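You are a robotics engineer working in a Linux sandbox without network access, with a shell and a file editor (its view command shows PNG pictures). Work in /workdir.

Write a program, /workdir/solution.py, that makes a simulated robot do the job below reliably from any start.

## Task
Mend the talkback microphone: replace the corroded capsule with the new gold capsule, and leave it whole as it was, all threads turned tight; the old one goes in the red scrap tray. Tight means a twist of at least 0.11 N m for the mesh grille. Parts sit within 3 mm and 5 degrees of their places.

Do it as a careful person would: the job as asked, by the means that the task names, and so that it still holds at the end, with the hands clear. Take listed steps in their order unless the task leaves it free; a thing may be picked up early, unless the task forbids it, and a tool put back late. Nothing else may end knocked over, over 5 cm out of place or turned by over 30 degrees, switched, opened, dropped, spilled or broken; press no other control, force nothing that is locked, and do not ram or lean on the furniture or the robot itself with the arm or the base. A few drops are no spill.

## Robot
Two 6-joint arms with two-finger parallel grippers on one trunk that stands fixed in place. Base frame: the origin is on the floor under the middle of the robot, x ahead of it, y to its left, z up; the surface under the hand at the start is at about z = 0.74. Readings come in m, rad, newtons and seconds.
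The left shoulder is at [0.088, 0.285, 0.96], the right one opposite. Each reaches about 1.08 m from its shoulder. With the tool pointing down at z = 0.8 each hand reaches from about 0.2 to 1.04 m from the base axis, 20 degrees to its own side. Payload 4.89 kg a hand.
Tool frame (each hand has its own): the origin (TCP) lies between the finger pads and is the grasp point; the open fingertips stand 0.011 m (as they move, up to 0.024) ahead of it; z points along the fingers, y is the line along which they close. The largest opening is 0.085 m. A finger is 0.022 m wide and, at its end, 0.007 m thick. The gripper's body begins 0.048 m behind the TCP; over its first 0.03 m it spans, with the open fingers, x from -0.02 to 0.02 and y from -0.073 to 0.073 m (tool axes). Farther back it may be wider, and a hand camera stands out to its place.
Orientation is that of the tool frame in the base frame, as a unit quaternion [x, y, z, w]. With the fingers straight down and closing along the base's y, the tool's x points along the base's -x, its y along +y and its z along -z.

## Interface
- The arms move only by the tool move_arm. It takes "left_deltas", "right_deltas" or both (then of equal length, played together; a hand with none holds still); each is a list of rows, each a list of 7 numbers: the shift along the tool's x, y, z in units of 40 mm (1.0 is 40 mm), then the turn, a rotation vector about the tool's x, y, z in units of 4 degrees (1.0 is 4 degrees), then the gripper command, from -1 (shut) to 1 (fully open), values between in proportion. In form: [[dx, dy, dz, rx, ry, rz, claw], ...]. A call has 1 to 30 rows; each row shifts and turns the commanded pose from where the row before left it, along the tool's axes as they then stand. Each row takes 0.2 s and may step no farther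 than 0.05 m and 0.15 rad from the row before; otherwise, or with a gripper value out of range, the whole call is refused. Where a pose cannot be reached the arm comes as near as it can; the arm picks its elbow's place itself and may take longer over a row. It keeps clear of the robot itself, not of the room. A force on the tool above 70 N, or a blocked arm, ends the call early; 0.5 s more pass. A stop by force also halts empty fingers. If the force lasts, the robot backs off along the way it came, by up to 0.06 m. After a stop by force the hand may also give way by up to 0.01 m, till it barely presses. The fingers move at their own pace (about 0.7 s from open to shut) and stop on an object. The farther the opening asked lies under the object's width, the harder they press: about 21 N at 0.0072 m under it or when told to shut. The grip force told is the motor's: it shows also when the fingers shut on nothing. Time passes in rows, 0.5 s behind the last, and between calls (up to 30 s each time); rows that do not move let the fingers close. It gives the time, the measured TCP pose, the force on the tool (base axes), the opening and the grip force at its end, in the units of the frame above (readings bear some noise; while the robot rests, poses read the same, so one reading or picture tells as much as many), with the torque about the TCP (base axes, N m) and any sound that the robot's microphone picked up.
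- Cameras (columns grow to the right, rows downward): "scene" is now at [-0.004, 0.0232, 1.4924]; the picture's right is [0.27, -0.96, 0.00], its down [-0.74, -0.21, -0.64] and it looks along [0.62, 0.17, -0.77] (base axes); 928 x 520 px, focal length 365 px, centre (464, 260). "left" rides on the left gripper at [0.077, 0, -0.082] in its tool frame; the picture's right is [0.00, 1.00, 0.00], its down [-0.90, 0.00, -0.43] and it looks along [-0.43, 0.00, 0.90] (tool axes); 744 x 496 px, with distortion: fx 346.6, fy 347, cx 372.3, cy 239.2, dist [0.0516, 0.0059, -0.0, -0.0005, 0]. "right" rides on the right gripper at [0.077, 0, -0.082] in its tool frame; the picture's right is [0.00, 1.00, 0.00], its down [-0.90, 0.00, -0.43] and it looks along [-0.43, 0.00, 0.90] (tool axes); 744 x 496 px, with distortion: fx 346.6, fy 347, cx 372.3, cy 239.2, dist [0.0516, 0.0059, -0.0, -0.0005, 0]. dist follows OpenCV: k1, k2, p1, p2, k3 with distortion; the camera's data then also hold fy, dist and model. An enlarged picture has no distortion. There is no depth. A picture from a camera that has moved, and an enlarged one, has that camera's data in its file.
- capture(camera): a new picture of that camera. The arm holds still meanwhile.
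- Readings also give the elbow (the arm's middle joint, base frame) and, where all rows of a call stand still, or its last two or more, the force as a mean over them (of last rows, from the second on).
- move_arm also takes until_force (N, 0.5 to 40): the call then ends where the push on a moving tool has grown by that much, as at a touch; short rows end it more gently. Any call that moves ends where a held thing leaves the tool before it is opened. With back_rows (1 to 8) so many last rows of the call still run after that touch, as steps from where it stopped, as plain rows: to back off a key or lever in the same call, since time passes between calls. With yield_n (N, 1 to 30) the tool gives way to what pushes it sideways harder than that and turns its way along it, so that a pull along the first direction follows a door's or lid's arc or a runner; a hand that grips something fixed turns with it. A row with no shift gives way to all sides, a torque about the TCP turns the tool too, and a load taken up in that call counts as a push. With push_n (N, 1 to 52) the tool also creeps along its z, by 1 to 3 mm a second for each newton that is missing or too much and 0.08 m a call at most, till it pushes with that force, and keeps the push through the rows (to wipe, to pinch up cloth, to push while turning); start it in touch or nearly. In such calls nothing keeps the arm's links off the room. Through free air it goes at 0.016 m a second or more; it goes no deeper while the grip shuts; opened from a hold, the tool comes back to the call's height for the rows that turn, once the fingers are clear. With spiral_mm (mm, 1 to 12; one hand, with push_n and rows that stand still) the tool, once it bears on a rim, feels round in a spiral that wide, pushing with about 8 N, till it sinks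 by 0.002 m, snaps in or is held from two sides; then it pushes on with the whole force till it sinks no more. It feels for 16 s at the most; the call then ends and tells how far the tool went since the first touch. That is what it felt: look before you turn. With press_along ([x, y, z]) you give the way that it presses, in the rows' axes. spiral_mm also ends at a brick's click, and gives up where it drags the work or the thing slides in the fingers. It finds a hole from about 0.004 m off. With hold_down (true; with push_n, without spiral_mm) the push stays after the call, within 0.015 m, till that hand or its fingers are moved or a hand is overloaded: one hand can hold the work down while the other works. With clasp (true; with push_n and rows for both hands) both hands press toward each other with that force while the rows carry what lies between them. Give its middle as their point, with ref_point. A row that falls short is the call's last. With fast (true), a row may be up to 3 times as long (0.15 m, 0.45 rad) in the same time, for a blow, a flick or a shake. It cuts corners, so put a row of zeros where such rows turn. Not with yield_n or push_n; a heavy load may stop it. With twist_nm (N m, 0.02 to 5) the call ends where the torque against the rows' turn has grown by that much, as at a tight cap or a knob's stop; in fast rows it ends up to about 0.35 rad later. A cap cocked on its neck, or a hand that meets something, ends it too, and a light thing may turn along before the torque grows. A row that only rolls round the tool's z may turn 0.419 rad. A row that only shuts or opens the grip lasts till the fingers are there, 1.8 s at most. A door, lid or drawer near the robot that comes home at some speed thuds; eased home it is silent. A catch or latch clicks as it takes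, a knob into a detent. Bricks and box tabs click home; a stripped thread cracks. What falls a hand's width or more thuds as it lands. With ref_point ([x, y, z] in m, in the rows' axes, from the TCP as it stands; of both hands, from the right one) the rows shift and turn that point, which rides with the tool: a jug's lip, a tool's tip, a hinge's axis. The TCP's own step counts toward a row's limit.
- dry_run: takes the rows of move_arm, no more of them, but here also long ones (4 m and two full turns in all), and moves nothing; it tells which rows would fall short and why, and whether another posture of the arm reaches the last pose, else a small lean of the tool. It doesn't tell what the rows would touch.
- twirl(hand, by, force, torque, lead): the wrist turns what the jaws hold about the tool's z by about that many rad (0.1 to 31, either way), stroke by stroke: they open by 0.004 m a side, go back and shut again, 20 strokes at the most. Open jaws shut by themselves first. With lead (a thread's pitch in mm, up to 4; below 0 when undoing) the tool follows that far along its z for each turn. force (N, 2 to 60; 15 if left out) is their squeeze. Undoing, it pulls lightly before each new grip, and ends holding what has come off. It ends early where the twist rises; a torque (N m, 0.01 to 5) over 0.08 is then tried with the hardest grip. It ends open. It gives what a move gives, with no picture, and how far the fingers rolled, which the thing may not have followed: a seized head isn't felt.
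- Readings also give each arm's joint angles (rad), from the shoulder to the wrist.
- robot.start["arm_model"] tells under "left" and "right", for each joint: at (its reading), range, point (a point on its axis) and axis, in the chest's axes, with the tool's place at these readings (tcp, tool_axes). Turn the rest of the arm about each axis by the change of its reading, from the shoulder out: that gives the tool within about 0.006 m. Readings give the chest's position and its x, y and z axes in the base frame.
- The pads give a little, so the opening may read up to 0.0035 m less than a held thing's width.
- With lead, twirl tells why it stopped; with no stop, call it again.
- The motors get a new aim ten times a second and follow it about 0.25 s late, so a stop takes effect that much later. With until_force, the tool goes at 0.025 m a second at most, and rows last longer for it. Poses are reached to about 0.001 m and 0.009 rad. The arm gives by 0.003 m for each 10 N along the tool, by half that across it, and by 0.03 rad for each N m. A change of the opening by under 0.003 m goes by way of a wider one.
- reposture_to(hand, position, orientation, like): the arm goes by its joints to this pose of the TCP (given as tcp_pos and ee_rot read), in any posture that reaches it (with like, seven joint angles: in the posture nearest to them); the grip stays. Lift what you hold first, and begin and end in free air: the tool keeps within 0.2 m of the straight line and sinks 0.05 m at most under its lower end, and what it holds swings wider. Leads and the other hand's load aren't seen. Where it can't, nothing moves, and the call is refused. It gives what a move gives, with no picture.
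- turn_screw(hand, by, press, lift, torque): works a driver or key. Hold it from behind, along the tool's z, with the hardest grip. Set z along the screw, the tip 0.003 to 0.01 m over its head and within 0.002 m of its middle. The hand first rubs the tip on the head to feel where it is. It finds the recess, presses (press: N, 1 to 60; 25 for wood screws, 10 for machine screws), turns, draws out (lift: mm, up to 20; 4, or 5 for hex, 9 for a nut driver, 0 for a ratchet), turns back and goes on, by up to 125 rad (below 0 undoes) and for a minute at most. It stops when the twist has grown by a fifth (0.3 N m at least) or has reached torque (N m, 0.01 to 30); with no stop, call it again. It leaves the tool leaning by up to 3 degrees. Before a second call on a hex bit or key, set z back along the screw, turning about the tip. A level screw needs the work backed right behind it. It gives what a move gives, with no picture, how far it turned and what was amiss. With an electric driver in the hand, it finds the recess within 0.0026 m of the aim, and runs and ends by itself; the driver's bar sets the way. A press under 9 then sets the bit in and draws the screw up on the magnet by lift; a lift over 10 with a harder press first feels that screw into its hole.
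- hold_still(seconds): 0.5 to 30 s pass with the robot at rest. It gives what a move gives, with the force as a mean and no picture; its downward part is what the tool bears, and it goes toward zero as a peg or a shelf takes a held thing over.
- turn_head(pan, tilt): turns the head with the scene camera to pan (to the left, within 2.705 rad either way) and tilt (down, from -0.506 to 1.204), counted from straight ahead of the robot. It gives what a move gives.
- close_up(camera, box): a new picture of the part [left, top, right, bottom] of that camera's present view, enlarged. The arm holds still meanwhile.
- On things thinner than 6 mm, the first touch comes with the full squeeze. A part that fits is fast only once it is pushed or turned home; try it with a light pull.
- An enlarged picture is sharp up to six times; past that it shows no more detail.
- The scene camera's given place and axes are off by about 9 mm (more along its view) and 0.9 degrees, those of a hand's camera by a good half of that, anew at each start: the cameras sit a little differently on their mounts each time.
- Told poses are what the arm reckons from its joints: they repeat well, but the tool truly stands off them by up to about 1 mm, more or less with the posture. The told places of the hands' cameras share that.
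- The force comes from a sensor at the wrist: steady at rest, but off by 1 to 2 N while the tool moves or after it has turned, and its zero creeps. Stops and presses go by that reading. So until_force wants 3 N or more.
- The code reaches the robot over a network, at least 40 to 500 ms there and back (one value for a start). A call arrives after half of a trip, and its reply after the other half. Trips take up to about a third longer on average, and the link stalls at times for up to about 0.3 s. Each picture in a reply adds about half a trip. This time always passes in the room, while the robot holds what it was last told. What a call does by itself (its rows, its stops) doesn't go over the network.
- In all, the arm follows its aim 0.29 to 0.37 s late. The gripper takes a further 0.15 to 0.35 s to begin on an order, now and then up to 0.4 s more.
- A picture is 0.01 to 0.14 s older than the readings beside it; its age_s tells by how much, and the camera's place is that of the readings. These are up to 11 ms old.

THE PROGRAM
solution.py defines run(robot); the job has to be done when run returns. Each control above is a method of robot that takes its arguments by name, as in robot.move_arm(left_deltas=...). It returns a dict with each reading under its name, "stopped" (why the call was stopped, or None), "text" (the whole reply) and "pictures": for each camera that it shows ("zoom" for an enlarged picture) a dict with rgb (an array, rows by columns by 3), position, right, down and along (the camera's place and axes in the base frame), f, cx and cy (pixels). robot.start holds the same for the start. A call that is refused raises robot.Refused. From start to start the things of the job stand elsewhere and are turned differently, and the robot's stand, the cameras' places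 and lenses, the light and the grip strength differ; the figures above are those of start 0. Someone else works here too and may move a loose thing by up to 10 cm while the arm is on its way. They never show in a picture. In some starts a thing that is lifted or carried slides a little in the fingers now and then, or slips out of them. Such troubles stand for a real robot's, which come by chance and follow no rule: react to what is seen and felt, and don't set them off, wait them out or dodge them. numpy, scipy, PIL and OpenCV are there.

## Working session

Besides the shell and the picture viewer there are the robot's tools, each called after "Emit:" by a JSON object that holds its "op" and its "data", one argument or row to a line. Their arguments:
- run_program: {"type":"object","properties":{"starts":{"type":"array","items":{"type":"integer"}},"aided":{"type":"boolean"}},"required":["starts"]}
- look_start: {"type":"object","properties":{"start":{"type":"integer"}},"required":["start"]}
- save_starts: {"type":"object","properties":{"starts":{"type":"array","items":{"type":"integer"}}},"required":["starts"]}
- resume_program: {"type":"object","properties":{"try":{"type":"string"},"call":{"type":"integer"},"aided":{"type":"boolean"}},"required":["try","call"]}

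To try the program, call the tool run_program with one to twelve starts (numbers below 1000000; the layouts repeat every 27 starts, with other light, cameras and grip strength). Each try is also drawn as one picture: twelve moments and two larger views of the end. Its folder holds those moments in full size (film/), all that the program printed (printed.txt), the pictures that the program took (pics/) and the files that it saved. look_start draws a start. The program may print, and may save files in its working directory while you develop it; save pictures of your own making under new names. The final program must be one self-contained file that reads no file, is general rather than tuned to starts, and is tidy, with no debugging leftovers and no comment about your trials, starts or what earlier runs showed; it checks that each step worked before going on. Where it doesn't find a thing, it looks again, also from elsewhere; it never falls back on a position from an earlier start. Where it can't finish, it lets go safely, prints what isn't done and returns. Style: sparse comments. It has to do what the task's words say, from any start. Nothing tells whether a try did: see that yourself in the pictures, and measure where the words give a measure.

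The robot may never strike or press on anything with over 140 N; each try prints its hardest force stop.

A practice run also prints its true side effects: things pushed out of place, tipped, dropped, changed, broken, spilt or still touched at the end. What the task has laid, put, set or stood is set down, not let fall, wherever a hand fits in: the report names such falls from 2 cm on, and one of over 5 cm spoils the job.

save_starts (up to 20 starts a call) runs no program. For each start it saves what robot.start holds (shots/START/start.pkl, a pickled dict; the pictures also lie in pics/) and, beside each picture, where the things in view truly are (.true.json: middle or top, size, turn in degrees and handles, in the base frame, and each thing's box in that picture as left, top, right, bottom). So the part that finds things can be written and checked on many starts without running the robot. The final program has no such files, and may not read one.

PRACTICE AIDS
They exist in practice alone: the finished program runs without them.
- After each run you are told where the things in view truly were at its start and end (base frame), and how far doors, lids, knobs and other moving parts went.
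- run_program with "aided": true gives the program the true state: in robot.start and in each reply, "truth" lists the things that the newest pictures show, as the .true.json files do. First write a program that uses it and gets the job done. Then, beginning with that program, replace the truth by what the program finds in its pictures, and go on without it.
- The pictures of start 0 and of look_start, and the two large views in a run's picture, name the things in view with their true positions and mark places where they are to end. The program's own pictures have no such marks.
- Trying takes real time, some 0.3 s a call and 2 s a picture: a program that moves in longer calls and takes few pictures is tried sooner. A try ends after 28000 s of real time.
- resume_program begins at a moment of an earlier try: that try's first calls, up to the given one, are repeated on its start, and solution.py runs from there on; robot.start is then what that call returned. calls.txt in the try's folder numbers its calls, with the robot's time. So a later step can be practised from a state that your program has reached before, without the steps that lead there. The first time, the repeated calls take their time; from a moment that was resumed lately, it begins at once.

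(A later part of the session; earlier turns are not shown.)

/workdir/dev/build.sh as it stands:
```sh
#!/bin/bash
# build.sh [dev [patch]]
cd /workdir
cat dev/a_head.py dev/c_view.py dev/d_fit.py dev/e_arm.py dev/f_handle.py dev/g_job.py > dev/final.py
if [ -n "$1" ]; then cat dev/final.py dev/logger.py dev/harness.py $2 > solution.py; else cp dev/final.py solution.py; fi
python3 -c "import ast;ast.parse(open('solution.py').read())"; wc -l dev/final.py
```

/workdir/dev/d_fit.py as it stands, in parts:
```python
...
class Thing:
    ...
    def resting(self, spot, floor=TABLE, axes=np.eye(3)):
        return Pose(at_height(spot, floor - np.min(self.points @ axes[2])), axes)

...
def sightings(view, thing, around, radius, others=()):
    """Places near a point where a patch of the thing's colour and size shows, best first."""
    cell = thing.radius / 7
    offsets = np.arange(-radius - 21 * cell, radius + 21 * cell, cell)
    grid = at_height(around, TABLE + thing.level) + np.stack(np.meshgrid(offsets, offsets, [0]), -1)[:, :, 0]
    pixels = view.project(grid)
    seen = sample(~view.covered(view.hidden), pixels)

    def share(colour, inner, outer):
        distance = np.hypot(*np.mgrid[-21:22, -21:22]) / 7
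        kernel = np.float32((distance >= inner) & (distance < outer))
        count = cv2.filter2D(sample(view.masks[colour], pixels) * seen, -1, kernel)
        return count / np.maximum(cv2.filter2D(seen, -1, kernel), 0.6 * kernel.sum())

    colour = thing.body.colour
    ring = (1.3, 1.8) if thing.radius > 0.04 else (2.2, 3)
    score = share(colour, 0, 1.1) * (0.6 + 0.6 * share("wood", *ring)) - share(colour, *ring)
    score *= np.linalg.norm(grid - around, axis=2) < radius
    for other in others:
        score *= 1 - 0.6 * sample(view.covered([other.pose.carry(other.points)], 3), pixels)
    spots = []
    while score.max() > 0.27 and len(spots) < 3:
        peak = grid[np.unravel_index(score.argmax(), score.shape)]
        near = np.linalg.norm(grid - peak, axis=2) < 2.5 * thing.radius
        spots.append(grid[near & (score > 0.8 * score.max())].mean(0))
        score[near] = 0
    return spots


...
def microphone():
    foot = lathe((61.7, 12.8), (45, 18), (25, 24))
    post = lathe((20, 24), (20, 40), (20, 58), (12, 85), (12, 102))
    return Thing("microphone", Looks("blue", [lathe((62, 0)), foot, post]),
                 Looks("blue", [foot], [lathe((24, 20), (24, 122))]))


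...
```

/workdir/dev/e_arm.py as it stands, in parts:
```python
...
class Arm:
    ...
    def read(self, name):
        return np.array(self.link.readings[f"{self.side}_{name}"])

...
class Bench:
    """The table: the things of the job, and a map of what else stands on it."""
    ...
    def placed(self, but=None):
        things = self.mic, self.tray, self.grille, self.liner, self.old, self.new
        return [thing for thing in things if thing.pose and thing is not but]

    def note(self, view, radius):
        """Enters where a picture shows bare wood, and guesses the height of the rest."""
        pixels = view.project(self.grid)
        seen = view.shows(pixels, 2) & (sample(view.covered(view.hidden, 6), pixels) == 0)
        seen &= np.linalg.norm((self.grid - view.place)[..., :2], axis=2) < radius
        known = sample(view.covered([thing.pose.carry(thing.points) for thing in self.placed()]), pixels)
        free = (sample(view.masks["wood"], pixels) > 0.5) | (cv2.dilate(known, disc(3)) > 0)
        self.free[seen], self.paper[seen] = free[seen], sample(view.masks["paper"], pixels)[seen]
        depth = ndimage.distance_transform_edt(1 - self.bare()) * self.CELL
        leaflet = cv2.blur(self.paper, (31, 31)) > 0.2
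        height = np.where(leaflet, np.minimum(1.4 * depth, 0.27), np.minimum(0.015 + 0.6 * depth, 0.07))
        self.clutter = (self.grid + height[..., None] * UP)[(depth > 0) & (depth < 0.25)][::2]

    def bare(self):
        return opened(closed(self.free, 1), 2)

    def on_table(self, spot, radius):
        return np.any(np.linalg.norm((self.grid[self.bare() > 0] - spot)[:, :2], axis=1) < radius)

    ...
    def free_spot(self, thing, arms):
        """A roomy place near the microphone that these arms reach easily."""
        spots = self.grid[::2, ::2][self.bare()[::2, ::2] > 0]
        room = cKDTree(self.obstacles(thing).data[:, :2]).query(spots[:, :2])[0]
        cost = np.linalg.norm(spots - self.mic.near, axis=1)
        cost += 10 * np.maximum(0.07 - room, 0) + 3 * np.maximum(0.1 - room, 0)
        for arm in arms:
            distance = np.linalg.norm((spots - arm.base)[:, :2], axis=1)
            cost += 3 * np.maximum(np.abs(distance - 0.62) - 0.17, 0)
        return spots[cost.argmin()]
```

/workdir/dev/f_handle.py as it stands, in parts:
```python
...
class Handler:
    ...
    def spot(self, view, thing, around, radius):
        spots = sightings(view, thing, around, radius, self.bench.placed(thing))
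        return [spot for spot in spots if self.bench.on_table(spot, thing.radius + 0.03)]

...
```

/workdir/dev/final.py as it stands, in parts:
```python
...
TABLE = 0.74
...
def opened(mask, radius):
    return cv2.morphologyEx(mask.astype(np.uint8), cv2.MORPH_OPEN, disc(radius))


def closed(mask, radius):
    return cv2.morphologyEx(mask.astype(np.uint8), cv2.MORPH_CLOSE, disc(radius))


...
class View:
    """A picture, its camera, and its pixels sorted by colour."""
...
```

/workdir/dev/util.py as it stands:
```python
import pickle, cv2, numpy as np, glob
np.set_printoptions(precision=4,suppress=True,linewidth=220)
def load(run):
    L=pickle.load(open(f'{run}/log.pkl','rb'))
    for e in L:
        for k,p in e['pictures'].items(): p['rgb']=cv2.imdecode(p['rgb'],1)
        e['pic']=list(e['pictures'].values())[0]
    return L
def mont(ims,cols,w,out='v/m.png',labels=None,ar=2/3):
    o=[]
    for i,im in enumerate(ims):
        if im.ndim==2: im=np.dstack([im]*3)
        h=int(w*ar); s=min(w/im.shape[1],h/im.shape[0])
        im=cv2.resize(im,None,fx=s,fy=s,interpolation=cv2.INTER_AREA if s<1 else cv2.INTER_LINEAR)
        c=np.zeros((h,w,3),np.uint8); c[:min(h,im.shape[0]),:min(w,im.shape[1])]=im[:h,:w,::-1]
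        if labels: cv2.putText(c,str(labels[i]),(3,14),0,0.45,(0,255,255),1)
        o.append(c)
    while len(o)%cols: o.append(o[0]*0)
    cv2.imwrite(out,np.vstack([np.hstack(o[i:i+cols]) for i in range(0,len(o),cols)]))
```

```bash
cd /workdir && python3 - <<'E'
import re
def sub(f,a,b):
    s=open(f).read(); assert s.count(a)==1,(f,a,s.count(a)); open(f,'w').write(s.replace(a,b))
sub('dev/e_arm.py','''        return opened(closed(self.free, 1), 2)
''','''        labels, _ = ndimage.label(opened(closed(self.free, 1), 3))
        sizes = np.bincount(labels.ravel(), labels.ravel() > 0)
        return (sizes > 0.2 * sizes.max())[labels]
''')
sub('dev/e_arm.py','1 - self.bare()','~self.bare()')
sub('dev/e_arm.py','self.grid[self.bare() > 0]','self.grid[self.bare()]')
sub('dev/e_arm.py','[self.bare()[::2, ::2] > 0]','[self.bare()[::2, ::2]]')
sub('dev/d_fit.py','np.linalg.norm(grid - around, axis=2) < radius','np.linalg.norm((grid - around)[..., :2], axis=2) < radius')
sub('dev/d_fit.py','(20, 58), (12, 85), (12, 102))','(20, 58), (12, 85), (12, 102))')
E
cat > dev/ed.py <<'E'
def sub(f,a,b):
    f='dev/'+f if '/' not in f else f
    s=open(f).read(); assert s.count(a)==1,(f,a,s.count(a)); open(f,'w').write(s.replace(a,b))
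E
cat > dev/t_map.py <<'E'
import sys; sys.path.insert(0,'dev')
from util import *
from final import *
ims=[]
for r in sorted(glob.glob('runs/011_*')+glob.glob('runs/016_*')):
    L=load(r); whole=View([e for e in L if e['tag']=='scene'][0]['pic']); view=View([e for e in L if e['tag']=='scene'][1]['pic'])
    b=Bench(); b.note(whole,1.5); out=[]
    for t in (b.mic,b.tray,b.new):
        s=[p for p in sightings(view,t,np.array([.65,0,TABLE]),.55,b.placed(t)) if b.on_table(p,t.radius+0.02)]
        t.pose=t.resting(s[0]); out.append(s)
    b.note(view,1.5)
    im=np.zeros(b.free.shape+(3,),np.uint8); im[b.bare()]=(200,170,120)
    ij=lambda p:(np.round((p[...,1]+.8)/.005).astype(int),np.round((p[...,0]-.2)/.005).astype(int))
    h=np.zeros(b.free.shape,np.float32); h[ij(b.clutter)]=b.clutter[:,2]-TABLE; h=cv2.dilate(h,np.ones((1,2)))
    im[h>0]=np.stack([h[h>0]*900,h[h>0]*0+40,h[h>0]*0+90],1)
    for s,c in zip(out,((0,200,255),(255,0,0),(255,255,0))):
        for k,p in enumerate(s): cv2.circle(im,tuple(int(v) for v in ij(p)[::-1]),4,c,-1 if k==0 else 1)
    ims.append(np.ascontiguousarray(im.transpose(1,0,2)[::-1,::-1]))
mont(ims,4,400)
E
bash dev/build.sh dev && python3 dev/t_map.py
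```

```text
1258 dev/final.py
```

View /workdir/v/m.png

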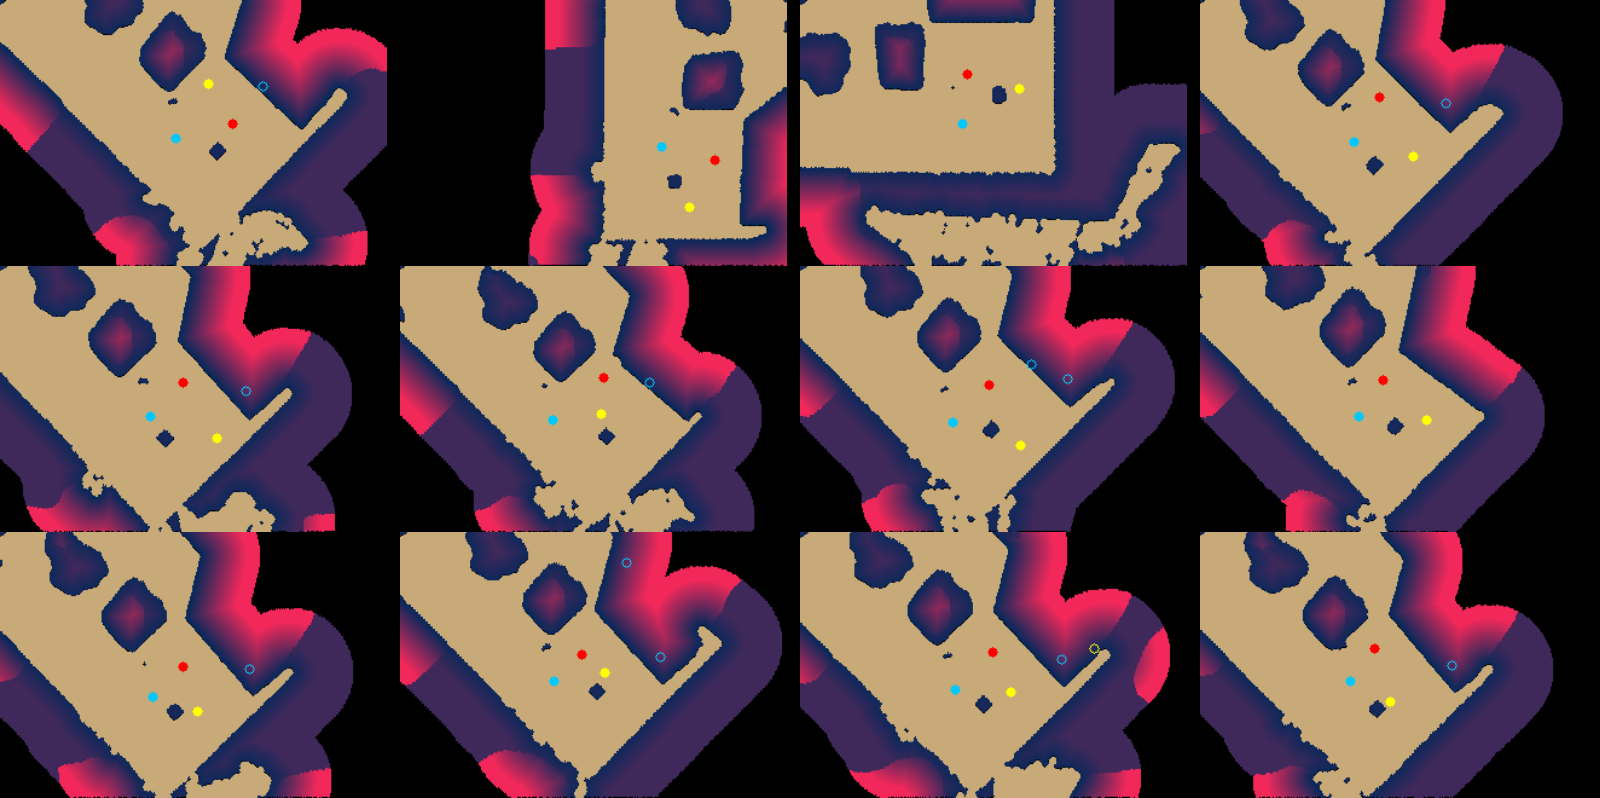

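```bash
cd /workdir && python3 - <<'E'
import sys; sys.path.insert(0,'dev')
from ed import sub
sub('e_arm.py','0.2 * sizes.max()','0.35 * sizes.max()')
sub('e_arm.py','''        return np.any(np.linalg.norm((self.grid[self.bare()] - spot)[:, :2], axis=1) < radius)
''','''        beyond = np.linalg.norm((self.grid - spot)[..., :2], axis=2) - radius
        return np.mean(self.bare()[(beyond > 0) & (beyond < 0.05)].tolist() or [0]) > 0.4
''')
sub('f_handle.py','thing.radius + 0.03)]','thing.radius)]')
sub('t_map.py','t.radius+0.02','t.radius')
E
bash dev/build.sh dev
```

```text
1259 dev/final.py
```

Emit:
{"op": "run_program", "data": {
  "starts": [0,4,11],
  "aided": true
}}

```text
start 0: the program ran to its end; ended at 1185 s after 592 calls; force stops 0; side effects: none; picture: runs/017_start0/film.png
truly, at the start (base frame, m): talkback microphone middle [0.644, 0.215, 0.774], turned -141.0 degrees; gold capsule middle [0.502, 0.062, 0.757], turned 114.0 degrees; mesh grille middle [0.644, 0.215, 0.828], turned -141.0 degrees; red scrap tray top [0.713, 0.069, 0.744], turned 37.0 degrees; capsule holder middle [0.562, 0.039, 0.748], turned -135.0 degrees; microphone leaflet middle [0.811, -0.158, 0.873], turned -135.0 degrees; red scrap tray middle [0.713, 0.069, 0.752], turned 37.0 degrees
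truly, at the end (base frame, m): talkback microphone middle [0.644, 0.215, 0.774], turned -141.0 degrees; foam liner middle [0.479, 0.211, 0.757], turned -141.0 degrees; gold capsule middle [0.502, 0.062, 0.757], turned 114.0 degrees; mesh grille middle [0.69, 0.371, 0.77], turned -118.0 degrees; corroded capsule middle [0.714, 0.069, 0.761], turned -156.0 degrees; red scrap tray top [0.714, 0.069, 0.744], turned 37.0 degrees
Setback: the corroded capsule is not to be found.
Setback: the corroded capsule is not to be found.
Setback: the corroded capsule is not to be found.
Setback: the corroded capsule is not to be found.
Setback: the hand has no clear way.
Setback: the corroded capsule is not to be found.
Setback: the hand was stopped on its way.
Setback: the corroded capsule is not to be found.
Setback: the corroded capsule is not to be found.
Setback: the corroded capsule is not to be found.
Setback: the corroded capsule is not to be found.
Not done: corroded capsule into the scrap tray; gold capsule snapped in; foam liner put back; mesh grille screwed back on tight; last check.

start 4: the program ran to its end; ended at 933 s after 570 calls; force stops 0; side effects: none; picture: runs/017_start4/film.png
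truly, at the start (base frame, m): talkback microphone middle [0.673, 0.173, 0.774], turned -138.0 degrees; gold capsule middle [0.58, -0.097, 0.757], turned -107.0 degrees; mesh grille middle [0.673, 0.173, 0.828], turned -138.0 degrees; red scrap tray top [0.797, 0.042, 0.744], turned -132.0 degrees; microphone leaflet middle [0.867, -0.147, 0.873], turned -137.0 degrees; capsule holder middle [0.562, 0.11, 0.748], turned -135.0 degrees; red scrap tray middle [0.797, 0.042, 0.752], turned -132.0 degrees
truly, at the end (base frame, m): talkback microphone middle [0.673, 0.173, 0.774], turned -138.0 degrees; foam liner middle [0.72, 0.329, 0.757], turned -122.0 degrees; gold capsule middle [0.58, -0.097, 0.757], turned -107.0 degrees; mesh grille middle [0.55, 0.28, 0.77], turned -128.0 degrees; corroded capsule middle [0.799, 0.043, 0.761], turned -138.0 degrees; red scrap tray top [0.798, 0.042, 0.744], turned -132.0 degrees
Setback: the corroded capsule is not to be found.
Setback: the corroded capsule is not to be found.
Setback: the corroded capsule is not to be found.
Setback: the corroded capsule is not to be found.
Setback: the corroded capsule is not to be found.
Setback: the corroded capsule is not to be found.
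Setback: the corroded capsule is not to be found.
Setback: the corroded capsule is not to be found.
Setback: the corroded capsule is not to be found.
Setback: the corroded capsule is not to be found.
Setback: the corroded capsule is not to be found.
Not done: corroded capsule into the scrap tray; gold capsule snapped in; foam liner put back; mesh grille screwed back on tight; last check.

start 11: the program ran to its end; ended at 942 s after 555 calls; force stops 0; side effects: none; picture: runs/017_start11/film.png
truly, at the start (base frame, m): talkback microphone middle [0.692, -0.279, 0.774], turned -169.0 degrees; gold capsule middle [0.435, -0.387, 0.757], turned -109.0 degrees; mesh grille middle [0.692, -0.279, 0.828], turned -169.0 degrees; red scrap tray top [0.621, -0.49, 0.744], turned -162.0 degrees; microphone leaflet middle [0.565, -0.689, 0.873], turned 178.0 degrees; red scrap tray middle [0.621, -0.49, 0.752], turned -162.0 degrees; capsule holder middle [0.525, -0.32, 0.748], turned -180.0 degrees
truly, at the end (base frame, m): talkback microphone middle [0.691, -0.279, 0.774], turned -168.0 degrees; foam liner middle [0.581, -0.16, 0.757], turned -154.0 degrees; gold capsule middle [0.435, -0.387, 0.757], turned -109.0 degrees; mesh grille middle [0.791, -0.152, 0.77], turned -160.0 degrees; corroded capsule middle [0.623, -0.49, 0.761], turned 177.0 degrees; red scrap tray top [0.621, -0.49, 0.744], turned -162.0 degrees; capsule holder middle [0.525, -0.32, 0.748], turned -180.0 degrees; microphone leaflet middle [0.565, -0.689, 0.873], turned 178.0 degrees; red scrap tray middle [0.621, -0.49, 0.752], turned -162.0 degrees
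Setback: the corroded capsule is not to be found.
Setback: the corroded capsule is not to be found.
Setback: the corroded capsule is not to be found.
Setback: the corroded capsule is not to be found.
Setback: the corroded capsule is not to be found.
Setback: the hand was stopped on its way.
Setback: the corroded capsule is not to be found.
Setback: the corroded capsule is not to be found.
Setback: the corroded capsule is not to be found.
Setback: the corroded capsule is not to be found.
Setback: the corroded capsule is not to be found.
Not done: corroded capsule into the scrap tray; gold capsule snapped in; foam liner put back; mesh grille screwed back on tight; last check.
```

```bash
cd /workdir; head -215 runs/017_start0/trace.txt | cut -c1-210
```

```text
0  start {} 
      T talkback microphone [0.644, 0.215, 0.774] -141.0 0 [0.74, 0.808]
      T gold capsule [0.502, 0.062, 0.757] 114.0 0 [0.74, 0.774]
      T mesh grille [0.644, 0.215, 0.828] -141.0 0 [0.798, 0.859]
      T capsule holder [0.562, 0.039, 0.748] -135.0 0 [0.74, 0.756]
      T microphone leaflet [0.811, -0.158, 0.873] -135.0 0 [0.74, 1.005]
      T red scrap tray [0.713, 0.069, 0.752] 37.0 0 [0.74, 0.764]
1 survey move_arm 2.3 left [0.5098, 0.4204, 1.1596] q6 0.0 F [-0.2, 0.1, -1.0] Tz -0.04 gap 0.0853 0.0  
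2 survey move_arm 6.4 right [0.5103, -0.4199, 1.1599] q6 -0.007 F [-1.4, 0.0, 0.4] Tz 0.02 gap 0.0853 0.1  
3 survey capture {'camera': 'scene'} 
4 survey close_up {'camera': 'scene', 'box': [250, 140, 677, 379]} 
     > sightings [view,microphone,[0.65 0.   0.74],0.5500,[]] -> [[0.6262 0.2077 0.7583],[ 1.1013 -0.0784  0.7583],[ 0.7    -0.2297  0.7583]]  cpu0.0
     > sightings [view,scrap tray,[0.65 0.   0.74],0.5500,[microphone]] -> [[0.7079 0.0639 0.755 ]]  cpu0.0
     > sightings [view,gold capsule,[0.65 0.   0.74],0.5500,[microphone,scrap tray]] -> [[0.4961 0.0581 0.7611],[ 0.9438 -0.3546  0.7611],[ 1.0945 -0.312   0.7611]]  cpu0.2
   > survey [] -> None  cpu0.6
5 top_part/find/calibrate/measure_stand move_arm 11.5 left [0.6264, 0.2077, 0.9105] q6 0.003 F [-1.1, 0.8, -0.1] Tz 0.01 gap 0.0853 0.1  
6 top_part/find/calibrate/measure_stand close_up {'camera': 'left', 'box': [174, 67, 572, 333]} 
           > sightings [view,microphone,[0.6262 0.2077 0.74  ],0.0500] -> [[0.6399 0.2189 0.7583]]  cpu0.0
           > refine [microphone,P([0.6399 0.2189 0.791 ],0.0)] -> [P([0.6439 0.2186 0.7969],0.0),0.9964]  ERR microphone [-0.1  3.6 22.9] tilt 0.0/0 cpu0.0
         > measure_stand [,microphone,[0.6262 0.2077 0.74  ]] -> True  cpu0.1
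7 top_part/find/calibrate move_arm 16.6 left [0.6439, 0.2189, 0.9004] q6 -1.597 F [-3.9, 0.2, -1.7] Tz 0.16 gap 0.0853 0.0  
8 top_part/find/calibrate close_up {'camera': 'left', 'box': [168, 74, 576, 346]} 
9 top_part/find/calibrate move_arm 21.8 left [0.6435, 0.2186, 0.97] q6 -0.003 F [-0.6, 1.0, -0.9] Tz 0.01 gap 0.0853 0.1  
10 top_part/find/calibrate close_up {'camera': 'left', 'box': [214, 74, 531, 285]} 
11 top_part/find/calibrate move_arm 27.0 left [0.6441, 0.2187, 0.8997] q6 1.599 F [2.4, 0.7, 0.4] Tz -0.13 gap 0.0853 0.0  
12 top_part/find/calibrate close_up {'camera': 'left', 'box': [167, 74, 577, 347]} 
         > fit [] -> [[-0.0009 -0.0043  0.     -0.0045 -0.0061  0.0052 -0.0132  0.0007  0.0011],0.9868]  cpu0.0
         > fit [] -> [[ 0.0001 -0.     -0.      0.0007 -0.0002 -0.0002 -0.0012 -0.0025 -0.0008],0.9370]  cpu0.1
       > calibrate [,microphone,[0.6262 0.2077 0.74  ]] -> True  mount [ -3.7893  -6.2561   5.0193 -14.3301  -1.8324   0.3664] ERR microphone [-0.9 -0.7 17. ] tilt 0.0/0 cpu0.5
     > find [,microphone,g] -> None  cpu0.5
13 top_part/find/measure_stand move_arm 32.1 left [0.6432, 0.2148, 0.9097] q6 0.0 F [-0.6, 0.5, -0.6] Tz 0.0 gap 0.0853 0.1  
14 top_part/find/measure_stand close_up {'camera': 'left', 'box': [174, 66, 583, 340]} 
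         > sightings [view,microphone,[0.6431 0.2143 0.74  ],0.0500] -> [[0.6342 0.2162 0.7583]]  cpu0.0
         > refine [microphone,P([0.6342 0.2162 0.791 ],0.0)] -> [P([0.6433 0.2144 0.791 ],0.0),0.9912]  ERR microphone [-0.7 -0.6 17. ] tilt 0.0/0 cpu0.0
       > measure_stand [,microphone,[0.6431 0.2143 0.74  ]] -> True  cpu0.1
     > find [,microphone,g] -> None  cpu0.1
15 top_part move_arm 33.7 left [0.6432, 0.2147, 0.9096] q6 0.002 F [-0.7, 0.4, -0.6] Tz 0.0 gap 0.0853 0.1  
16 top_part close_up {'camera': 'left', 'box': [246, 156, 514, 335]} 
     > refine [mesh grille,P([0.6433 0.2144 0.8283],0.0)] -> [P([0.6433 0.2145 0.8284],0.1),0.9839]  ERR mesh grille [-0.7 -0.5  0.4] tilt 0.1/0 cpu0.0
     > refine [mesh grille,P([0.6433 0.2144 0.8373],0.0)] -> [P([0.6433 0.2145 0.8284],0.1),0.9840]  ERR mesh grille [-0.7 -0.5  0.4] tilt 0.1/0 cpu0.0
     > refine [mesh grille,P([0.6433 0.2144 0.8463],0.0)] -> [P([0.6433 0.2145 0.8284],0.1),0.9841]  ERR mesh grille [-0.7 -0.5  0.4] tilt 0.1/0 cpu0.0
   > top_part [] -> mesh grille  cpu1.0
17 unscrew/straddle move_arm 36.3 left [0.6433, 0.2148, 0.9036] q6 0.002 F [-0.8, 0.6, 0.1] Tz 0.02 gap 0.0631 0.1  
18 unscrew/straddle close_up {'camera': 'left', 'box': [223, 145, 537, 354]} 
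       > refine [mesh grille,P([0.6433 0.2145 0.8284],0.0)] -> [P([0.6431 0.2144 0.8284],0.0),0.9750]  ERR mesh grille [-0.9 -0.6  0.4] tilt 0.0/0 cpu0.0
19 unscrew/straddle move_arm 40.6 left [0.6436, 0.2149, 0.8444] q6 0.002 F [0.1, 0.0, 0.2] Tz 0.0 gap 0.0631 0.1 {'until_force': 7} 
20 unscrew/straddle/align move_arm 41.7 left [0.643, 0.2134, 0.8442] q6 0.007 F [0.4, 0.5, 0.2] Tz -0.01 gap 0.0631 0.1  
21 unscrew/straddle/align move_arm 42.8 left [0.6428, 0.2149, 0.8445] q6 -0.005 F [0.1, -0.2, 0.3] Tz 0.0 gap 0.0631 0.0  
22 unscrew/straddle/align move_arm 44.0 left [0.6427, 0.2148, 0.8444] q6 -0.003 F [-0.1, -0.2, -0.3] Tz -0.01 gap 0.0631 0.2  
       > align [] -> None  miss [-0.3578  0.4184  0.2215] cpu0.0
     > straddle [,mesh grille,Plan(0.00,left,P([0.6433 0.2145 0.8442],180.0),roll 0.0,None)] -> None  cpu0.1
23 unscrew move_arm 46.6 left [0.6428, 0.2146, 0.8435] q6 -2.7 F [-3.4, -0.3, -1.7] Tz 0.19 gap 0.0631 0.1  
     > align [] -> None  miss [ 0.1 -0.2  0. ] cpu0.0
24 unscrew move_arm 49.0 left [0.6429, 0.2147, 0.8436] q6 -2.7 F [-3.82, -0.18, -1.71] Tz 0.17 gap 0.044 20.7  
25 unscrew move_arm 55.6 left [0.6429, 0.215, 0.8444] q6 2.707 F [2.9, 3.6, 3.6] Tz -0.24 gap 0.044 20.4  
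      T mesh grille [0.644, 0.215, 0.829] 168.0 0 [0.799, 0.86]
26 unscrew move_arm 57.8 left [0.6429, 0.2151, 0.8444] q6 2.71 F [4.59, 0.69, 0.89] Tz -0.23 gap 0.0631 0.0  
27 unscrew move_arm 61.7 left [0.6433, 0.214, 0.8435] q6 -2.698 F [-3.6, 0.2, -1.3] Tz 0.19 gap 0.0631 0.1  
28 unscrew/align move_arm 62.8 left [0.6435, 0.215, 0.8439] q6 -2.698 F [-3.8, -0.2, -2.0] Tz 0.19 gap 0.0631 0.1  
29 unscrew/align move_arm 64.0 left [0.6423, 0.2147, 0.8438] q6 -2.697 F [-3.3, 0.2, -2.0] Tz 0.19 gap 0.0631 0.0  
30 unscrew/align move_arm 65.2 left [0.642, 0.2147, 0.8429] q6 -2.707 F [-3.9, -0.8, -2.6] Tz 0.18 gap 0.0631 0.1  
     > align [] -> None  miss [-0.7 -0.1 -0.6] cpu0.0
31 unscrew move_arm 67.4 left [0.6421, 0.2144, 0.8431] q6 -2.707 F [-2.99, -2.61, -1.79] Tz 0.22 gap 0.0428 20.4  
32 unscrew move_arm 73.9 left [0.6422, 0.2155, 0.8438] q6 2.695 F [3.9, 0.2, 4.0] Tz -0.25 gap 0.0428 20.6  
      T mesh grille [0.644, 0.215, 0.83] 118.0 0 [0.8, 0.86]
33 unscrew move_arm 75.5 left [0.6423, 0.2153, 0.8427] q6 2.695 F [4.13, 0.32, 2.11] Tz -0.22 gap 0.0631 0.1  
34 unscrew move_arm 79.4 left [0.642, 0.2151, 0.843] q6 -2.698 F [-3.6, 0.3, -1.2] Tz 0.18 gap 0.0631 0.2  
35 unscrew/align move_arm 80.6 left [0.6432, 0.2145, 0.843] q6 -2.697 F [-3.7, 0.3, -2.0] Tz 0.21 gap 0.0631 0.1  
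36 unscrew/align move_arm 81.7 left [0.6422, 0.2152, 0.8432] q6 -2.697 F [-3.5, -0.1, -1.8] Tz 0.19 gap 0.0631 0.1  
37 unscrew/align move_arm 82.8 left [0.6422, 0.215, 0.8431] q6 -2.697 F [-3.8, 0.1, -1.9] Tz 0.19 gap 0.0631 0.1  
     > align [] -> None  miss [-0.5  0.2  0.1] cpu0.0
38 unscrew move_arm 85.3 left [0.6425, 0.2146, 0.8435] q6 -2.697 F [-3.87, -0.46, -0.33] Tz 0.19 gap 0.044 20.9  
39 unscrew move_arm 91.8 left [0.6425, 0.2153, 0.8442] q6 2.704 F [1.8, 4.0, 4.9] Tz -0.24 gap 0.044 21.4  
      T mesh grille [0.644, 0.215, 0.831] 67.0 0 [0.801, 0.861]
40 unscrew move_arm 94.0 left [0.6425, 0.2154, 0.8442] q6 2.705 F [3.85, 1.85, 1.7] Tz -0.23 gap 0.0631 0.0  
41 unscrew move_arm 98.0 left [0.6429, 0.2146, 0.8428] q6 -2.7 F [-3.7, 0.1, -1.5] Tz 0.18 gap 0.0631 0.0  
     > align [] -> None  miss [ 0.2 -0.2  0. ] cpu0.0
42 unscrew move_arm 100.4 left [0.6429, 0.2147, 0.843] q6 -2.7 F [-3.97, 0.13, -1.22] Tz 0.19 gap 0.0444 20.4  
43 unscrew move_arm 106.9 left [0.6429, 0.2147, 0.8433] q6 2.705 F [4.6, 0.4, 4.7] Tz -0.22 gap 0.0444 20.3  
44 unscrew move_arm 110.0 left [0.6426, 0.2151, 0.8522] q6 2.7 F [-0.3, -0.2, -0.8] Tz -0.01 gap 0.0444 21.1 {'until_force': 5} 
      T mesh grille [0.643, 0.215, 0.84] 17.0 0 [0.81, 0.871]
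   > unscrew [] -> None  cpu0.2
45 lift move_arm 113.4 left [0.6431, 0.2152, 0.8972] q6 2.7 F [0.3, -0.2, -0.6] Tz -0.02 gap 0.0444 20.5  
      T mesh grille [0.644, 0.215, 0.885] 17.0 0 [0.855, 0.916]
   > lift [] -> None  cpu0.0
     > free_spot [,mesh grille,[left,left]] -> [0.69 0.37 0.74]  cpu0.0
46 put_aside move_arm 114.6 left [0.6431, 0.215, 0.906] q6 2.7 F [-0.4, -0.6, -0.6] Tz -0.02 gap 0.0444 20.4  
      T mesh grille [0.644, 0.215, 0.894] 17.0 0 [0.864, 0.925]
47 put_aside move_arm 121.5 left [0.6902, 0.369, 0.9057] q6 0.12 F [-4.0, -1.3, -1.5] Tz 0.18 gap 0.0444 20.8  
      T mesh grille [0.69, 0.369, 0.894] -117.0 1 [0.863, 0.925]
48 put_aside move_arm 122.8 left [0.691, 0.3701, 0.9056] q6 0.093 F [-3.9, -1.1, -1.6] Tz 0.18 gap 0.0444 20.4  
      T mesh grille [0.691, 0.37, 0.894] -118.0 1 [0.863, 0.924]
49 put_aside move_arm 125.0 left [0.6906, 0.3703, 0.8012] q6 0.093 F [-3.8, 0.0, -1.6] Tz 0.19 gap 0.0444 21.2  
      T mesh grille [0.69, 0.37, 0.789] -118.0 1 [0.759, 0.82]
50 put_aside/set_down/check_hold close_up {'camera': 'left', 'box': [159, 189, 609, 490]} 
         > refine [mesh grille,P([0.6904 0.3702 0.7888],0.1)] -> [P([0.6904 0.3702 0.7886],0.1),0.6634]  ERR mesh grille [ 0.4  0.2 -0.4] tilt 0.1/1 cpu0.0
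         > refine [mesh grille,P([0.6904 0.3702 0.7886],0.1)] -> [P([0.6902 0.3696 0.789 ],0.9),0.8714]  ERR mesh grille [ 0.2 -0.4  0. ] tilt 0.9/1 cpu0.0
       > check_hold [] -> None  hold [ 0.6796 -0.5832 12.1454] ERR mesh grille [ 0.2 -0.4  0. ] tilt 0.9/1 cpu0.2
51 put_aside/set_down move_arm 128.2 left [0.6907, 0.3705, 0.7819] q6 0.093 F [-0.1, 0.1, 1.5] Tz 0.01 gap 0.0444 21.0 {'until_force': 4} ['stopped in row 10 (left hand): touch; ']
      T mesh grille [0.69, 0.371, 0.77] -118.0 0 [0.74, 0.801]
52 put_aside/set_down/release move_arm 129.8 left [0.6907, 0.3705, 0.782] q6 0.093 F [-0.27, 0.11, 0.48] Tz 0.0 gap 0.0592 0.0  
53 put_aside/set_down/release move_arm 131.9 left [0.6905, 0.3709, 0.8403] q6 0.093 F [-0.9, -0.2, -1.0] Tz -0.02 gap 0.0592 0.1  
       > release [] -> None  cpu0.0
     > set_down [,[0.69 0.37 0.74],0.7400,M] -> None  cpu0.2
   > put_aside [] -> None  cpu0.3
 > step [] -> None  cpu2.0
54 top_part/find/measure_stand move_arm 134.4 left [0.643, 0.2143, 0.9101] q6 -0.002 F [-0.7, 1.1, -0.9] Tz 0.02 gap 0.0853 0.1  
55 top_part/find/measure_stand close_up {'camera': 'left', 'box': [174, 68, 582, 340]} 
      T foam liner [0.644, 0.215, 0.825] -141.0 0 [0.808, 0.842]
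         > sightings [view,microphone,[0.6433 0.2144 0.74  ],0.0500] -> [[0.6357 0.2162 0.7583]]  cpu0.0
         > refine [microphone,P([0.6357 0.2162 0.791 ],0.0)] -> [P([0.6431 0.2143 0.791 ],0.0),0.9924]  ERR microphone [-0.9 -0.7 17. ] tilt 0.0/0 cpu0.0
       > measure_stand [,microphone,[0.6433 0.2144 0.74  ]] -> True  cpu0.1
     > find [,microphone,g] -> None  cpu0.1
56 top_part move_arm 136.0 left [0.643, 0.2148, 0.9101] q6 -0.002 F [-0.9, 0.5, -0.4] Tz 0.01 gap 0.0853 0.0  
57 top_part close_up {'camera': 'left', 'box': [245, 157, 512, 335]} 
     > refine [foam liner,P([0.6431 0.2143 0.825 ],0.0)] -> [P([0.6432 0.2142 0.8252],0.1),0.9856]  ERR foam liner [-0.8 -0.8  0.2] tilt 0.1/0 cpu0.0
     > refine [foam liner,P([0.6431 0.2143 0.834 ],0.0)] -> [P([0.6432 0.2142 0.8252],0.1),0.9853]  ERR foam liner [-0.8 -0.8  0.2] tilt 0.1/0 cpu0.0
     > refine [foam liner,P([0.6431 0.2143 0.843 ],0.0)] -> [P([0.6432 0.2142 0.8252],0.1),0.9856]  ERR foam liner [-0.8 -0.8  0.2] tilt 0.1/0 cpu0.0
     > refine [foam liner,P([0.6431 0.2143 0.852 ],0.0)] -> [P([0.6432 0.2142 0.8255],0.1),0.9043]  ERR foam liner [-0.8 -0.8  0.5] tilt 0.1/0 cpu0.0
   > top_part [] -> foam liner  cpu0.5
     > free_spot [,foam liner,[left,left]] -> [0.48 0.21 0.74]  cpu0.0
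     > plan [,left,foam liner,[0.48 0.21 0.74],30,True] -> Plan(0.06,left,P([0.6432 0.2142 0.8402],180.0),roll -0.0,[0.48 0.21 0.74])  cpu0.1
     > free_spot [,foam liner,[right,left]] -> [0.48 0.21 0.74]  cpu0.0
     > plan [,right,foam liner,[0.48 0.21 0.74],30,True] -> Plan(2.06,right,P([0.6432 0.2142 0.8402],180.0),roll 0.0,[0.48 0.21 0.74])  cpu0.1
58 park/straddle move_arm 138.7 left [0.643, 0.2147, 0.8876] q6 -0.002 F [-1.1, -0.2, -1.1] Tz 0.04 gap 0.0524 0.0  
59 park/straddle close_up {'camera': 'left', 'box': [229, 164, 529, 364]} 
       > refine [foam liner,P([0.6432 0.2142 0.8252],0.0)] -> [P([0.6434 0.2143 0.8252],0.0),0.9896]  ERR foam liner [-0.6 -0.7  0.2] tilt 0.0/0 cpu0.0
60 park/straddle move_arm 142.4 left [0.6435, 0.2147, 0.8402] q6 -0.002 F [-0.2, 0.4, 0.6] Tz -0.01 gap 0.0524 0.1 {'until_force': 7} 
61 park/straddle/align move_arm 143.5 left [0.6424, 0.2144, 0.8404] q6 -0.002 F [-0.2, 1.3, 0.5] Tz -0.01 gap 0.0524 0.0  
62 park/straddle/align move_arm 144.8 left [0.6434, 0.2145, 0.8404] q6 -0.002 F [0.1, 0.7, -0.3] Tz -0.01 gap 0.0524 0.1  
       > align [] -> None  miss [0.0141 0.1938 0.2234] cpu0.0
     > straddle [,foam liner,Plan(0.06,left,P([0.6432 0.2142 0.8402],180.0),roll -0.0,[0.48 0.21 0.74])] -> None  cpu0.1
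63 park move_arm 147.2 left [0.6433, 0.2144, 0.8404] q6 -0.002 F [0.06, 0.71, 0.34] Tz -0.01 gap 0.0321 21.4  
      T foam liner [0.644, 0.215, 0.825] -141.0 1 [0.808, 0.843]
64 park/lift move_arm 150.2 left [0.6435, 0.2144, 0.8781] q6 -0.002 F [0.6, 0.5, -0.4] Tz -0.03 gap 0.0321 21.1  
      T foam liner [0.644, 0.215, 0.863] -141.0 1 [0.846, 0.88]
     > lift [] -> None  cpu0.0
65 park move_arm 151.6 left [0.6433, 0.2145, 0.8995] q6 -0.003 F [0.0, -0.3, 0.2] Tz -0.02 gap 0.0321 20.8  
      T foam liner [0.644, 0.215, 0.885] -141.0 1 [0.867, 0.902]
66 park move_arm 154.3 left [0.479, 0.2108, 0.9001] q6 0.052 F [0.8, 0.4, 0.8] Tz -0.02 gap 0.0321 20.8  
      T foam liner [0.479, 0.211, 0.885] -141.0 1 [0.867, 0.902]
67 park move_arm 156.4 left [0.4788, 0.2109, 0.795] q6 0.052 F [-0.9, 0.8, 0.9] Tz -0.02 gap 0.0321 20.7  
      T foam liner [0.479, 0.211, 0.78] -141.0 1 [0.763, 0.797]
68 park/set_down/check_hold close_up {'camera': 'left', 'box': [188, 204, 579, 465]} 
         > refine [foam liner,P([0.4788 0.211  0.7798],0.3)] -> [P([0.4788 0.211  0.7804],0.3),0.9222]  ERR foam liner [-0.2 -0.   0.4] tilt 0.3/1 cpu0.0
         > refine [foam liner,P([0.4788 0.211  0.7728],0.3)] -> [P([0.4788 0.211  0.7804],0.3),0.9221]  ERR foam liner [-0.2 -0.   0.4] tilt 0.3/1 cpu0.0
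         > refine [foam liner,P([0.4788 0.211  0.7868],0.3)] -> [P([0.4788 0.211  0.7804],0.3),0.9221]  ERR foam liner [-0.2 -0.   0.4] tilt 0.3/1 cpu0.0
         > refine [foam liner,P([0.4788 0.211  0.7804],0.3)] -> [P([0.478  0.2106 0.7809],3.3),0.9722]  ERR foam liner [-1.  -0.4  0.9] tilt 3.3/1 cpu0.0
       > check_hold [] -> None  hold [-0.123   0.0024 14.5625] ERR foam liner [-0.2 -0.   0.4] tilt 0.3/1 cpu0.2
69 park/set_down move_arm 159.9 left [0.4788, 0.2109, 0.7721] q6 0.052 F [0.9, -0.4, -0.1] Tz 0.01 gap 0.0321 20.9 {'until_force': 4} ['stopped in row 11 (left hand): touch; ']
      T foam liner [0.479, 0.211, 0.757] -141.0 1 [0.74, 0.774]
70 park/set_down/release move_arm 161.5 left [0.4788, 0.2109, 0.7721] q6 0.052 F [0.94, -0.53, -0.52] Tz 0.02 gap 0.048 0.1  
      T foam liner [0.479, 0.211, 0.757] -141.0 0 [0.74, 0.774]
71 park/set_down/release move_arm 163.2 left [0.4785, 0.2111, 0.8148] q6 0.052 F [0.5, -1.3, -1.2] Tz -0.01 gap 0.048 0.0  
       > release [] -> None  cpu0.0
     > set_down [,[0.48 0.21 0.74],0.7400,M] -> None  cpu0.2
   > park [,foam liner] -> None  cpu0.5
 > step [] -> None  cpu1.0
72 top_part/find/measure_stand move_arm 165.8 left [0.6429, 0.2146, 0.9104] q6 -0.003 F [0.5, 0.0, -1.1] Tz -0.02 gap 0.0853 0.1  
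73 top_part/find/measure_stand close_up {'camera': 'left', 'box': [174, 66, 583, 339]} 
      T corroded capsule [0.644, 0.215, 0.817] -141.0 0 [0.8, 0.834]
         > sightings [view,microphone,[0.6431 0.2143 0.74  ],0.0500] -> [[0.6385 0.216  0.7583]]  cpu0.0
         > refine [microphone,P([0.6385 0.216  0.791 ],0.0)] -> [P([0.6431 0.2144 0.791 ],0.0),0.9915]  ERR microphone [-0.9 -0.6 17. ] tilt 0.0/0 cpu0.0
       > measure_stand [,microphone,[0.6431 0.2143 0.74  ]] -> True  cpu0.1
     > find [,microphone,g] -> None  cpu0.1
74 top_part close_up {'camera': 'left', 'box': [246, 156, 513, 334]} 
     > refine [bare neck,P([0.6431 0.2144 0.808 ],0.0)] -> [P([0.6431 0.2145 0.8106],0.0),0.4106]  cpu0.0
     > refine [corroded capsule,P([0.6431 0.2144 0.817 ],0.0)] -> [P([0.6432 0.2144 0.8177],0.1),0.8102]  ERR corroded capsule [-0.8 -0.6  0.7] tilt 0.1/0 cpu0.0
     > refine [corroded capsule,P([0.6431 0.2144 0.826 ],0.0)] -> [P([0.6432 0.2144 0.8177],0.1),0.8169]  ERR corroded capsule [-0.8 -0.6  0.7] tilt 0.1/0 cpu0.0
   > top_part [] -> corroded capsule  cpu0.4
75 scrap/find/measure_stand move_arm 169.3 left [0.707, 0.0639, 0.9103] q6 -0.003 F [0.2, 0.4, -1.7] Tz 0.01 gap 0.0853 0.0  
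76 scrap/find/measure_stand close_up {'camera': 'left', 'box': [175, 69, 583, 341]} 
         > sightings [view,scrap tray,[0.7079 0.0639 0.74  ],0.0500] -> [[0.7151 0.0675 0.755 ]]  cpu0.0
         > refine [scrap tray,P([0.7151 0.0675 0.752 ],0.0)] -> [P([0.7136 0.0682 0.752 ],0.0),0.8326]  ERR scrap tray [ 0.6 -0.8  0. ] tilt 0.0/0 cpu0.0
       > measure_stand [,scrap tray,[0.7079 0.0639 0.74  ]] -> True  cpu0.1
     > find [,scrap tray,g] -> None  cpu0.1
     > plan [,left,corroded capsule,[0.7136 0.0682 0.744 ]] -> Plan(0.88,left,P([0.6432 0.2144 0.8367],180.0),roll -0.0,[0.7136 0.0682 0.744 ])  cpu0.1
     > plan [,right,corroded capsule,[0.7136 0.0682 0.744 ]] -> Plan(2.87,right,P([0.6432 0.2144 0.8367],180.0),roll -0.0,[0.7136 0.0682 0.744 ])  cpu0.1
77 scrap/straddle move_arm 172.3 left [0.6428, 0.2147, 0.8798] q6 -0.005 F [0.1, -0.6, -0.6] Tz 0.0 gap 0.044 0.0  
78 scrap/straddle close_up {'camera': 'left', 'box': [243, 172, 517, 355]} 
       > refine [corroded capsule,P([0.6432 0.2144 0.8177],0.0)] -> [P([0.6433 0.2144 0.8177],0.0),0.8198]  ERR corroded capsule [-0.7 -0.6  0.7] tilt 0.0/0 cpu0.0
79 scrap/straddle move_arm 175.8 left [0.6429, 0.2145, 0.8365] q6 -0.005 F [0.2, 0.3, 0.7] Tz 0.01 gap 0.044 0.0 {'until_force': 7} 
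80 scrap/straddle/align move_arm 176.9 left [0.6428, 0.2145, 0.8366] q6 0.003 F [0.5, 0.6, 0.5] Tz 0.01 gap 0.044 0.1  
81 scrap/straddle/align move_arm 178.1 left [0.6439, 0.2149, 0.8367] q6 0.002 F [0.3, -0.2, 0.2] Tz -0.01 gap 0.044 0.0  
82 scrap/straddle/align move_arm 179.2 left [0.6433, 0.2139, 0.8366] q6 -0.005 F [0.0, 0.5, 0.4] Tz 0.0 gap 0.044 0.1  
       > align [] -> None  miss [-0.0286 -0.5491 -0.1392] cpu0.0
     > straddle [,corroded capsule,Plan(0.88,left,P([0.6432 0.2144 0.8367],180.0),roll -0.0,[0.7136 0.0682 0.744 ])] -> None  cpu0.1
83 scrap move_arm 181.0 left [0.6436, 0.2148, 0.837] q6 -0.005 F [0.35, 1.59, 0.68] Tz 0.01 gap 0.0239 20.7  
84 scrap/lift move_arm 182.9 left [0.6433, 0.2143, 0.8561] q6 -0.007 F [-0.1, 0.1, 0.1] Tz 0.0 gap 0.0239 20.5  ['heard: pop']
      T corroded capsule [0.643, 0.215, 0.837] -141.0 0 [0.82, 0.854]
     > lift [] -> None  cpu0.0
85 scrap/bring_over move_arm 184.5 left [0.6433, 0.2144, 0.9001] q6 -0.007 F [-0.2, 0.2, -1.0] Tz -0.03 gap 0.0239 20.5  
      T corroded capsule [0.643, 0.215, 0.88] -141.0 0 [0.863, 0.897]
86 scrap/bring_over move_arm 187.3 left [0.713, 0.0682, 0.9005] q6 -0.072 F [-0.1, -0.2, 0.0] Tz 0.03 gap 0.0239 21.2  
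      T corroded capsule [0.713, 0.069, 0.881] -156.0 0 [0.864, 0.898]
87 scrap/bring_over move_arm 189.0 left [0.7134, 0.0683, 0.8257] q6 -0.073 F [-0.3, -0.2, 0.1] Tz 0.04 gap 0.0239 20.6  
      T corroded capsule [0.714, 0.069, 0.806] -156.0 0 [0.789, 0.823]
88 scrap/bring_over close_up {'camera': 'left', 'box': [147, 100, 614, 411]} 
       > refine [scrap tray,P([0.7136 0.0682 0.752 ],0.0)] -> [P([0.7136 0.068  0.752 ],0.0),0.9002]  ERR scrap tray [ 0.6 -1.   0. ] tilt 0.0/0 cpu0.0
     > bring_over [,scrap tray,0.7890,M] -> None  cpu0.1
89 scrap/set_down/check_hold close_up {'camera': 'left', 'box': [211, 211, 556, 441]} 
         > refine [corroded capsule,P([0.7131 0.0683 0.8064],0.2)] -> [P([0.7131 0.0683 0.8067],0.2),0.8595]  ERR corroded capsule [-0.9 -0.7  0.7] tilt 0.2/0 cpu0.0
         > refine [corroded capsule,P([0.7131 0.0683 0.7994],0.2)] -> [P([0.7131 0.0683 0.8067],0.2),0.8598]  ERR corroded capsule [-0.9 -0.7  0.7] tilt 0.2/0 cpu0.0
         > refine [corroded capsule,P([0.7131 0.0683 0.8134],0.2)] -> [P([0.7131 0.0683 0.8067],0.2),0.8630]  ERR corroded capsule [-0.9 -0.7  0.7] tilt 0.2/0 cpu0.0
         > refine [corroded capsule,P([0.7131 0.0683 0.8067],0.2)] -> [P([0.714  0.0678 0.8058],1.0),0.9711]  ERR corroded capsule [ 0.  -1.2 -0.2] tilt 1.0/0 cpu0.0
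       > check_hold [] -> None  hold [ 0.1145 -0.001  18.9642] ERR corroded capsule [-0.9 -0.7  0.7] tilt 0.2/0 cpu0.2
90 scrap/set_down move_arm 194.7 left [0.7138, 0.0683, 0.7804] q6 -0.073 F [0.1, 0.4, 0.3] Tz -0.01 gap 0.0239 20.9 {'until_force': 4} ['stopped in row 20 (left hand): touch; ']
      T corroded capsule [0.714, 0.069, 0.761] -156.0 0 [0.744, 0.778]
      T red scrap tray [0.714, 0.069, 0.752] 37.0 0 [0.74, 0.764]
91 scrap/set_down/release move_arm 196.2 left [0.7138, 0.0683, 0.7804] q6 -0.073 F [-0.01, 0.65, -0.42] Tz 0.01 gap 0.0396 0.1  
92 scrap/set_down/release move_arm 198.0 left [0.7134, 0.0685, 0.8184] q6 -0.073 F [-0.5, 0.0, -0.9] Tz -0.02 gap 0.0396 0.1  
       > release [] -> None  cpu0.0
     > set_down [,[0.7136 0.068  0.752 ],0.7440,M] -> None  cpu0.2
93 scrap/in_tray/find/measure_stand move_arm 199.7 left [0.7129, 0.0682, 0.9105] q6 -0.003 F [0.3, 0.6, -1.0] Tz -0.03 gap 0.0853 0.1  
94 scrap/in_tray/find/measure_stand close_up {'camera': 'left', 'box': [174, 67, 582, 339]} 
```

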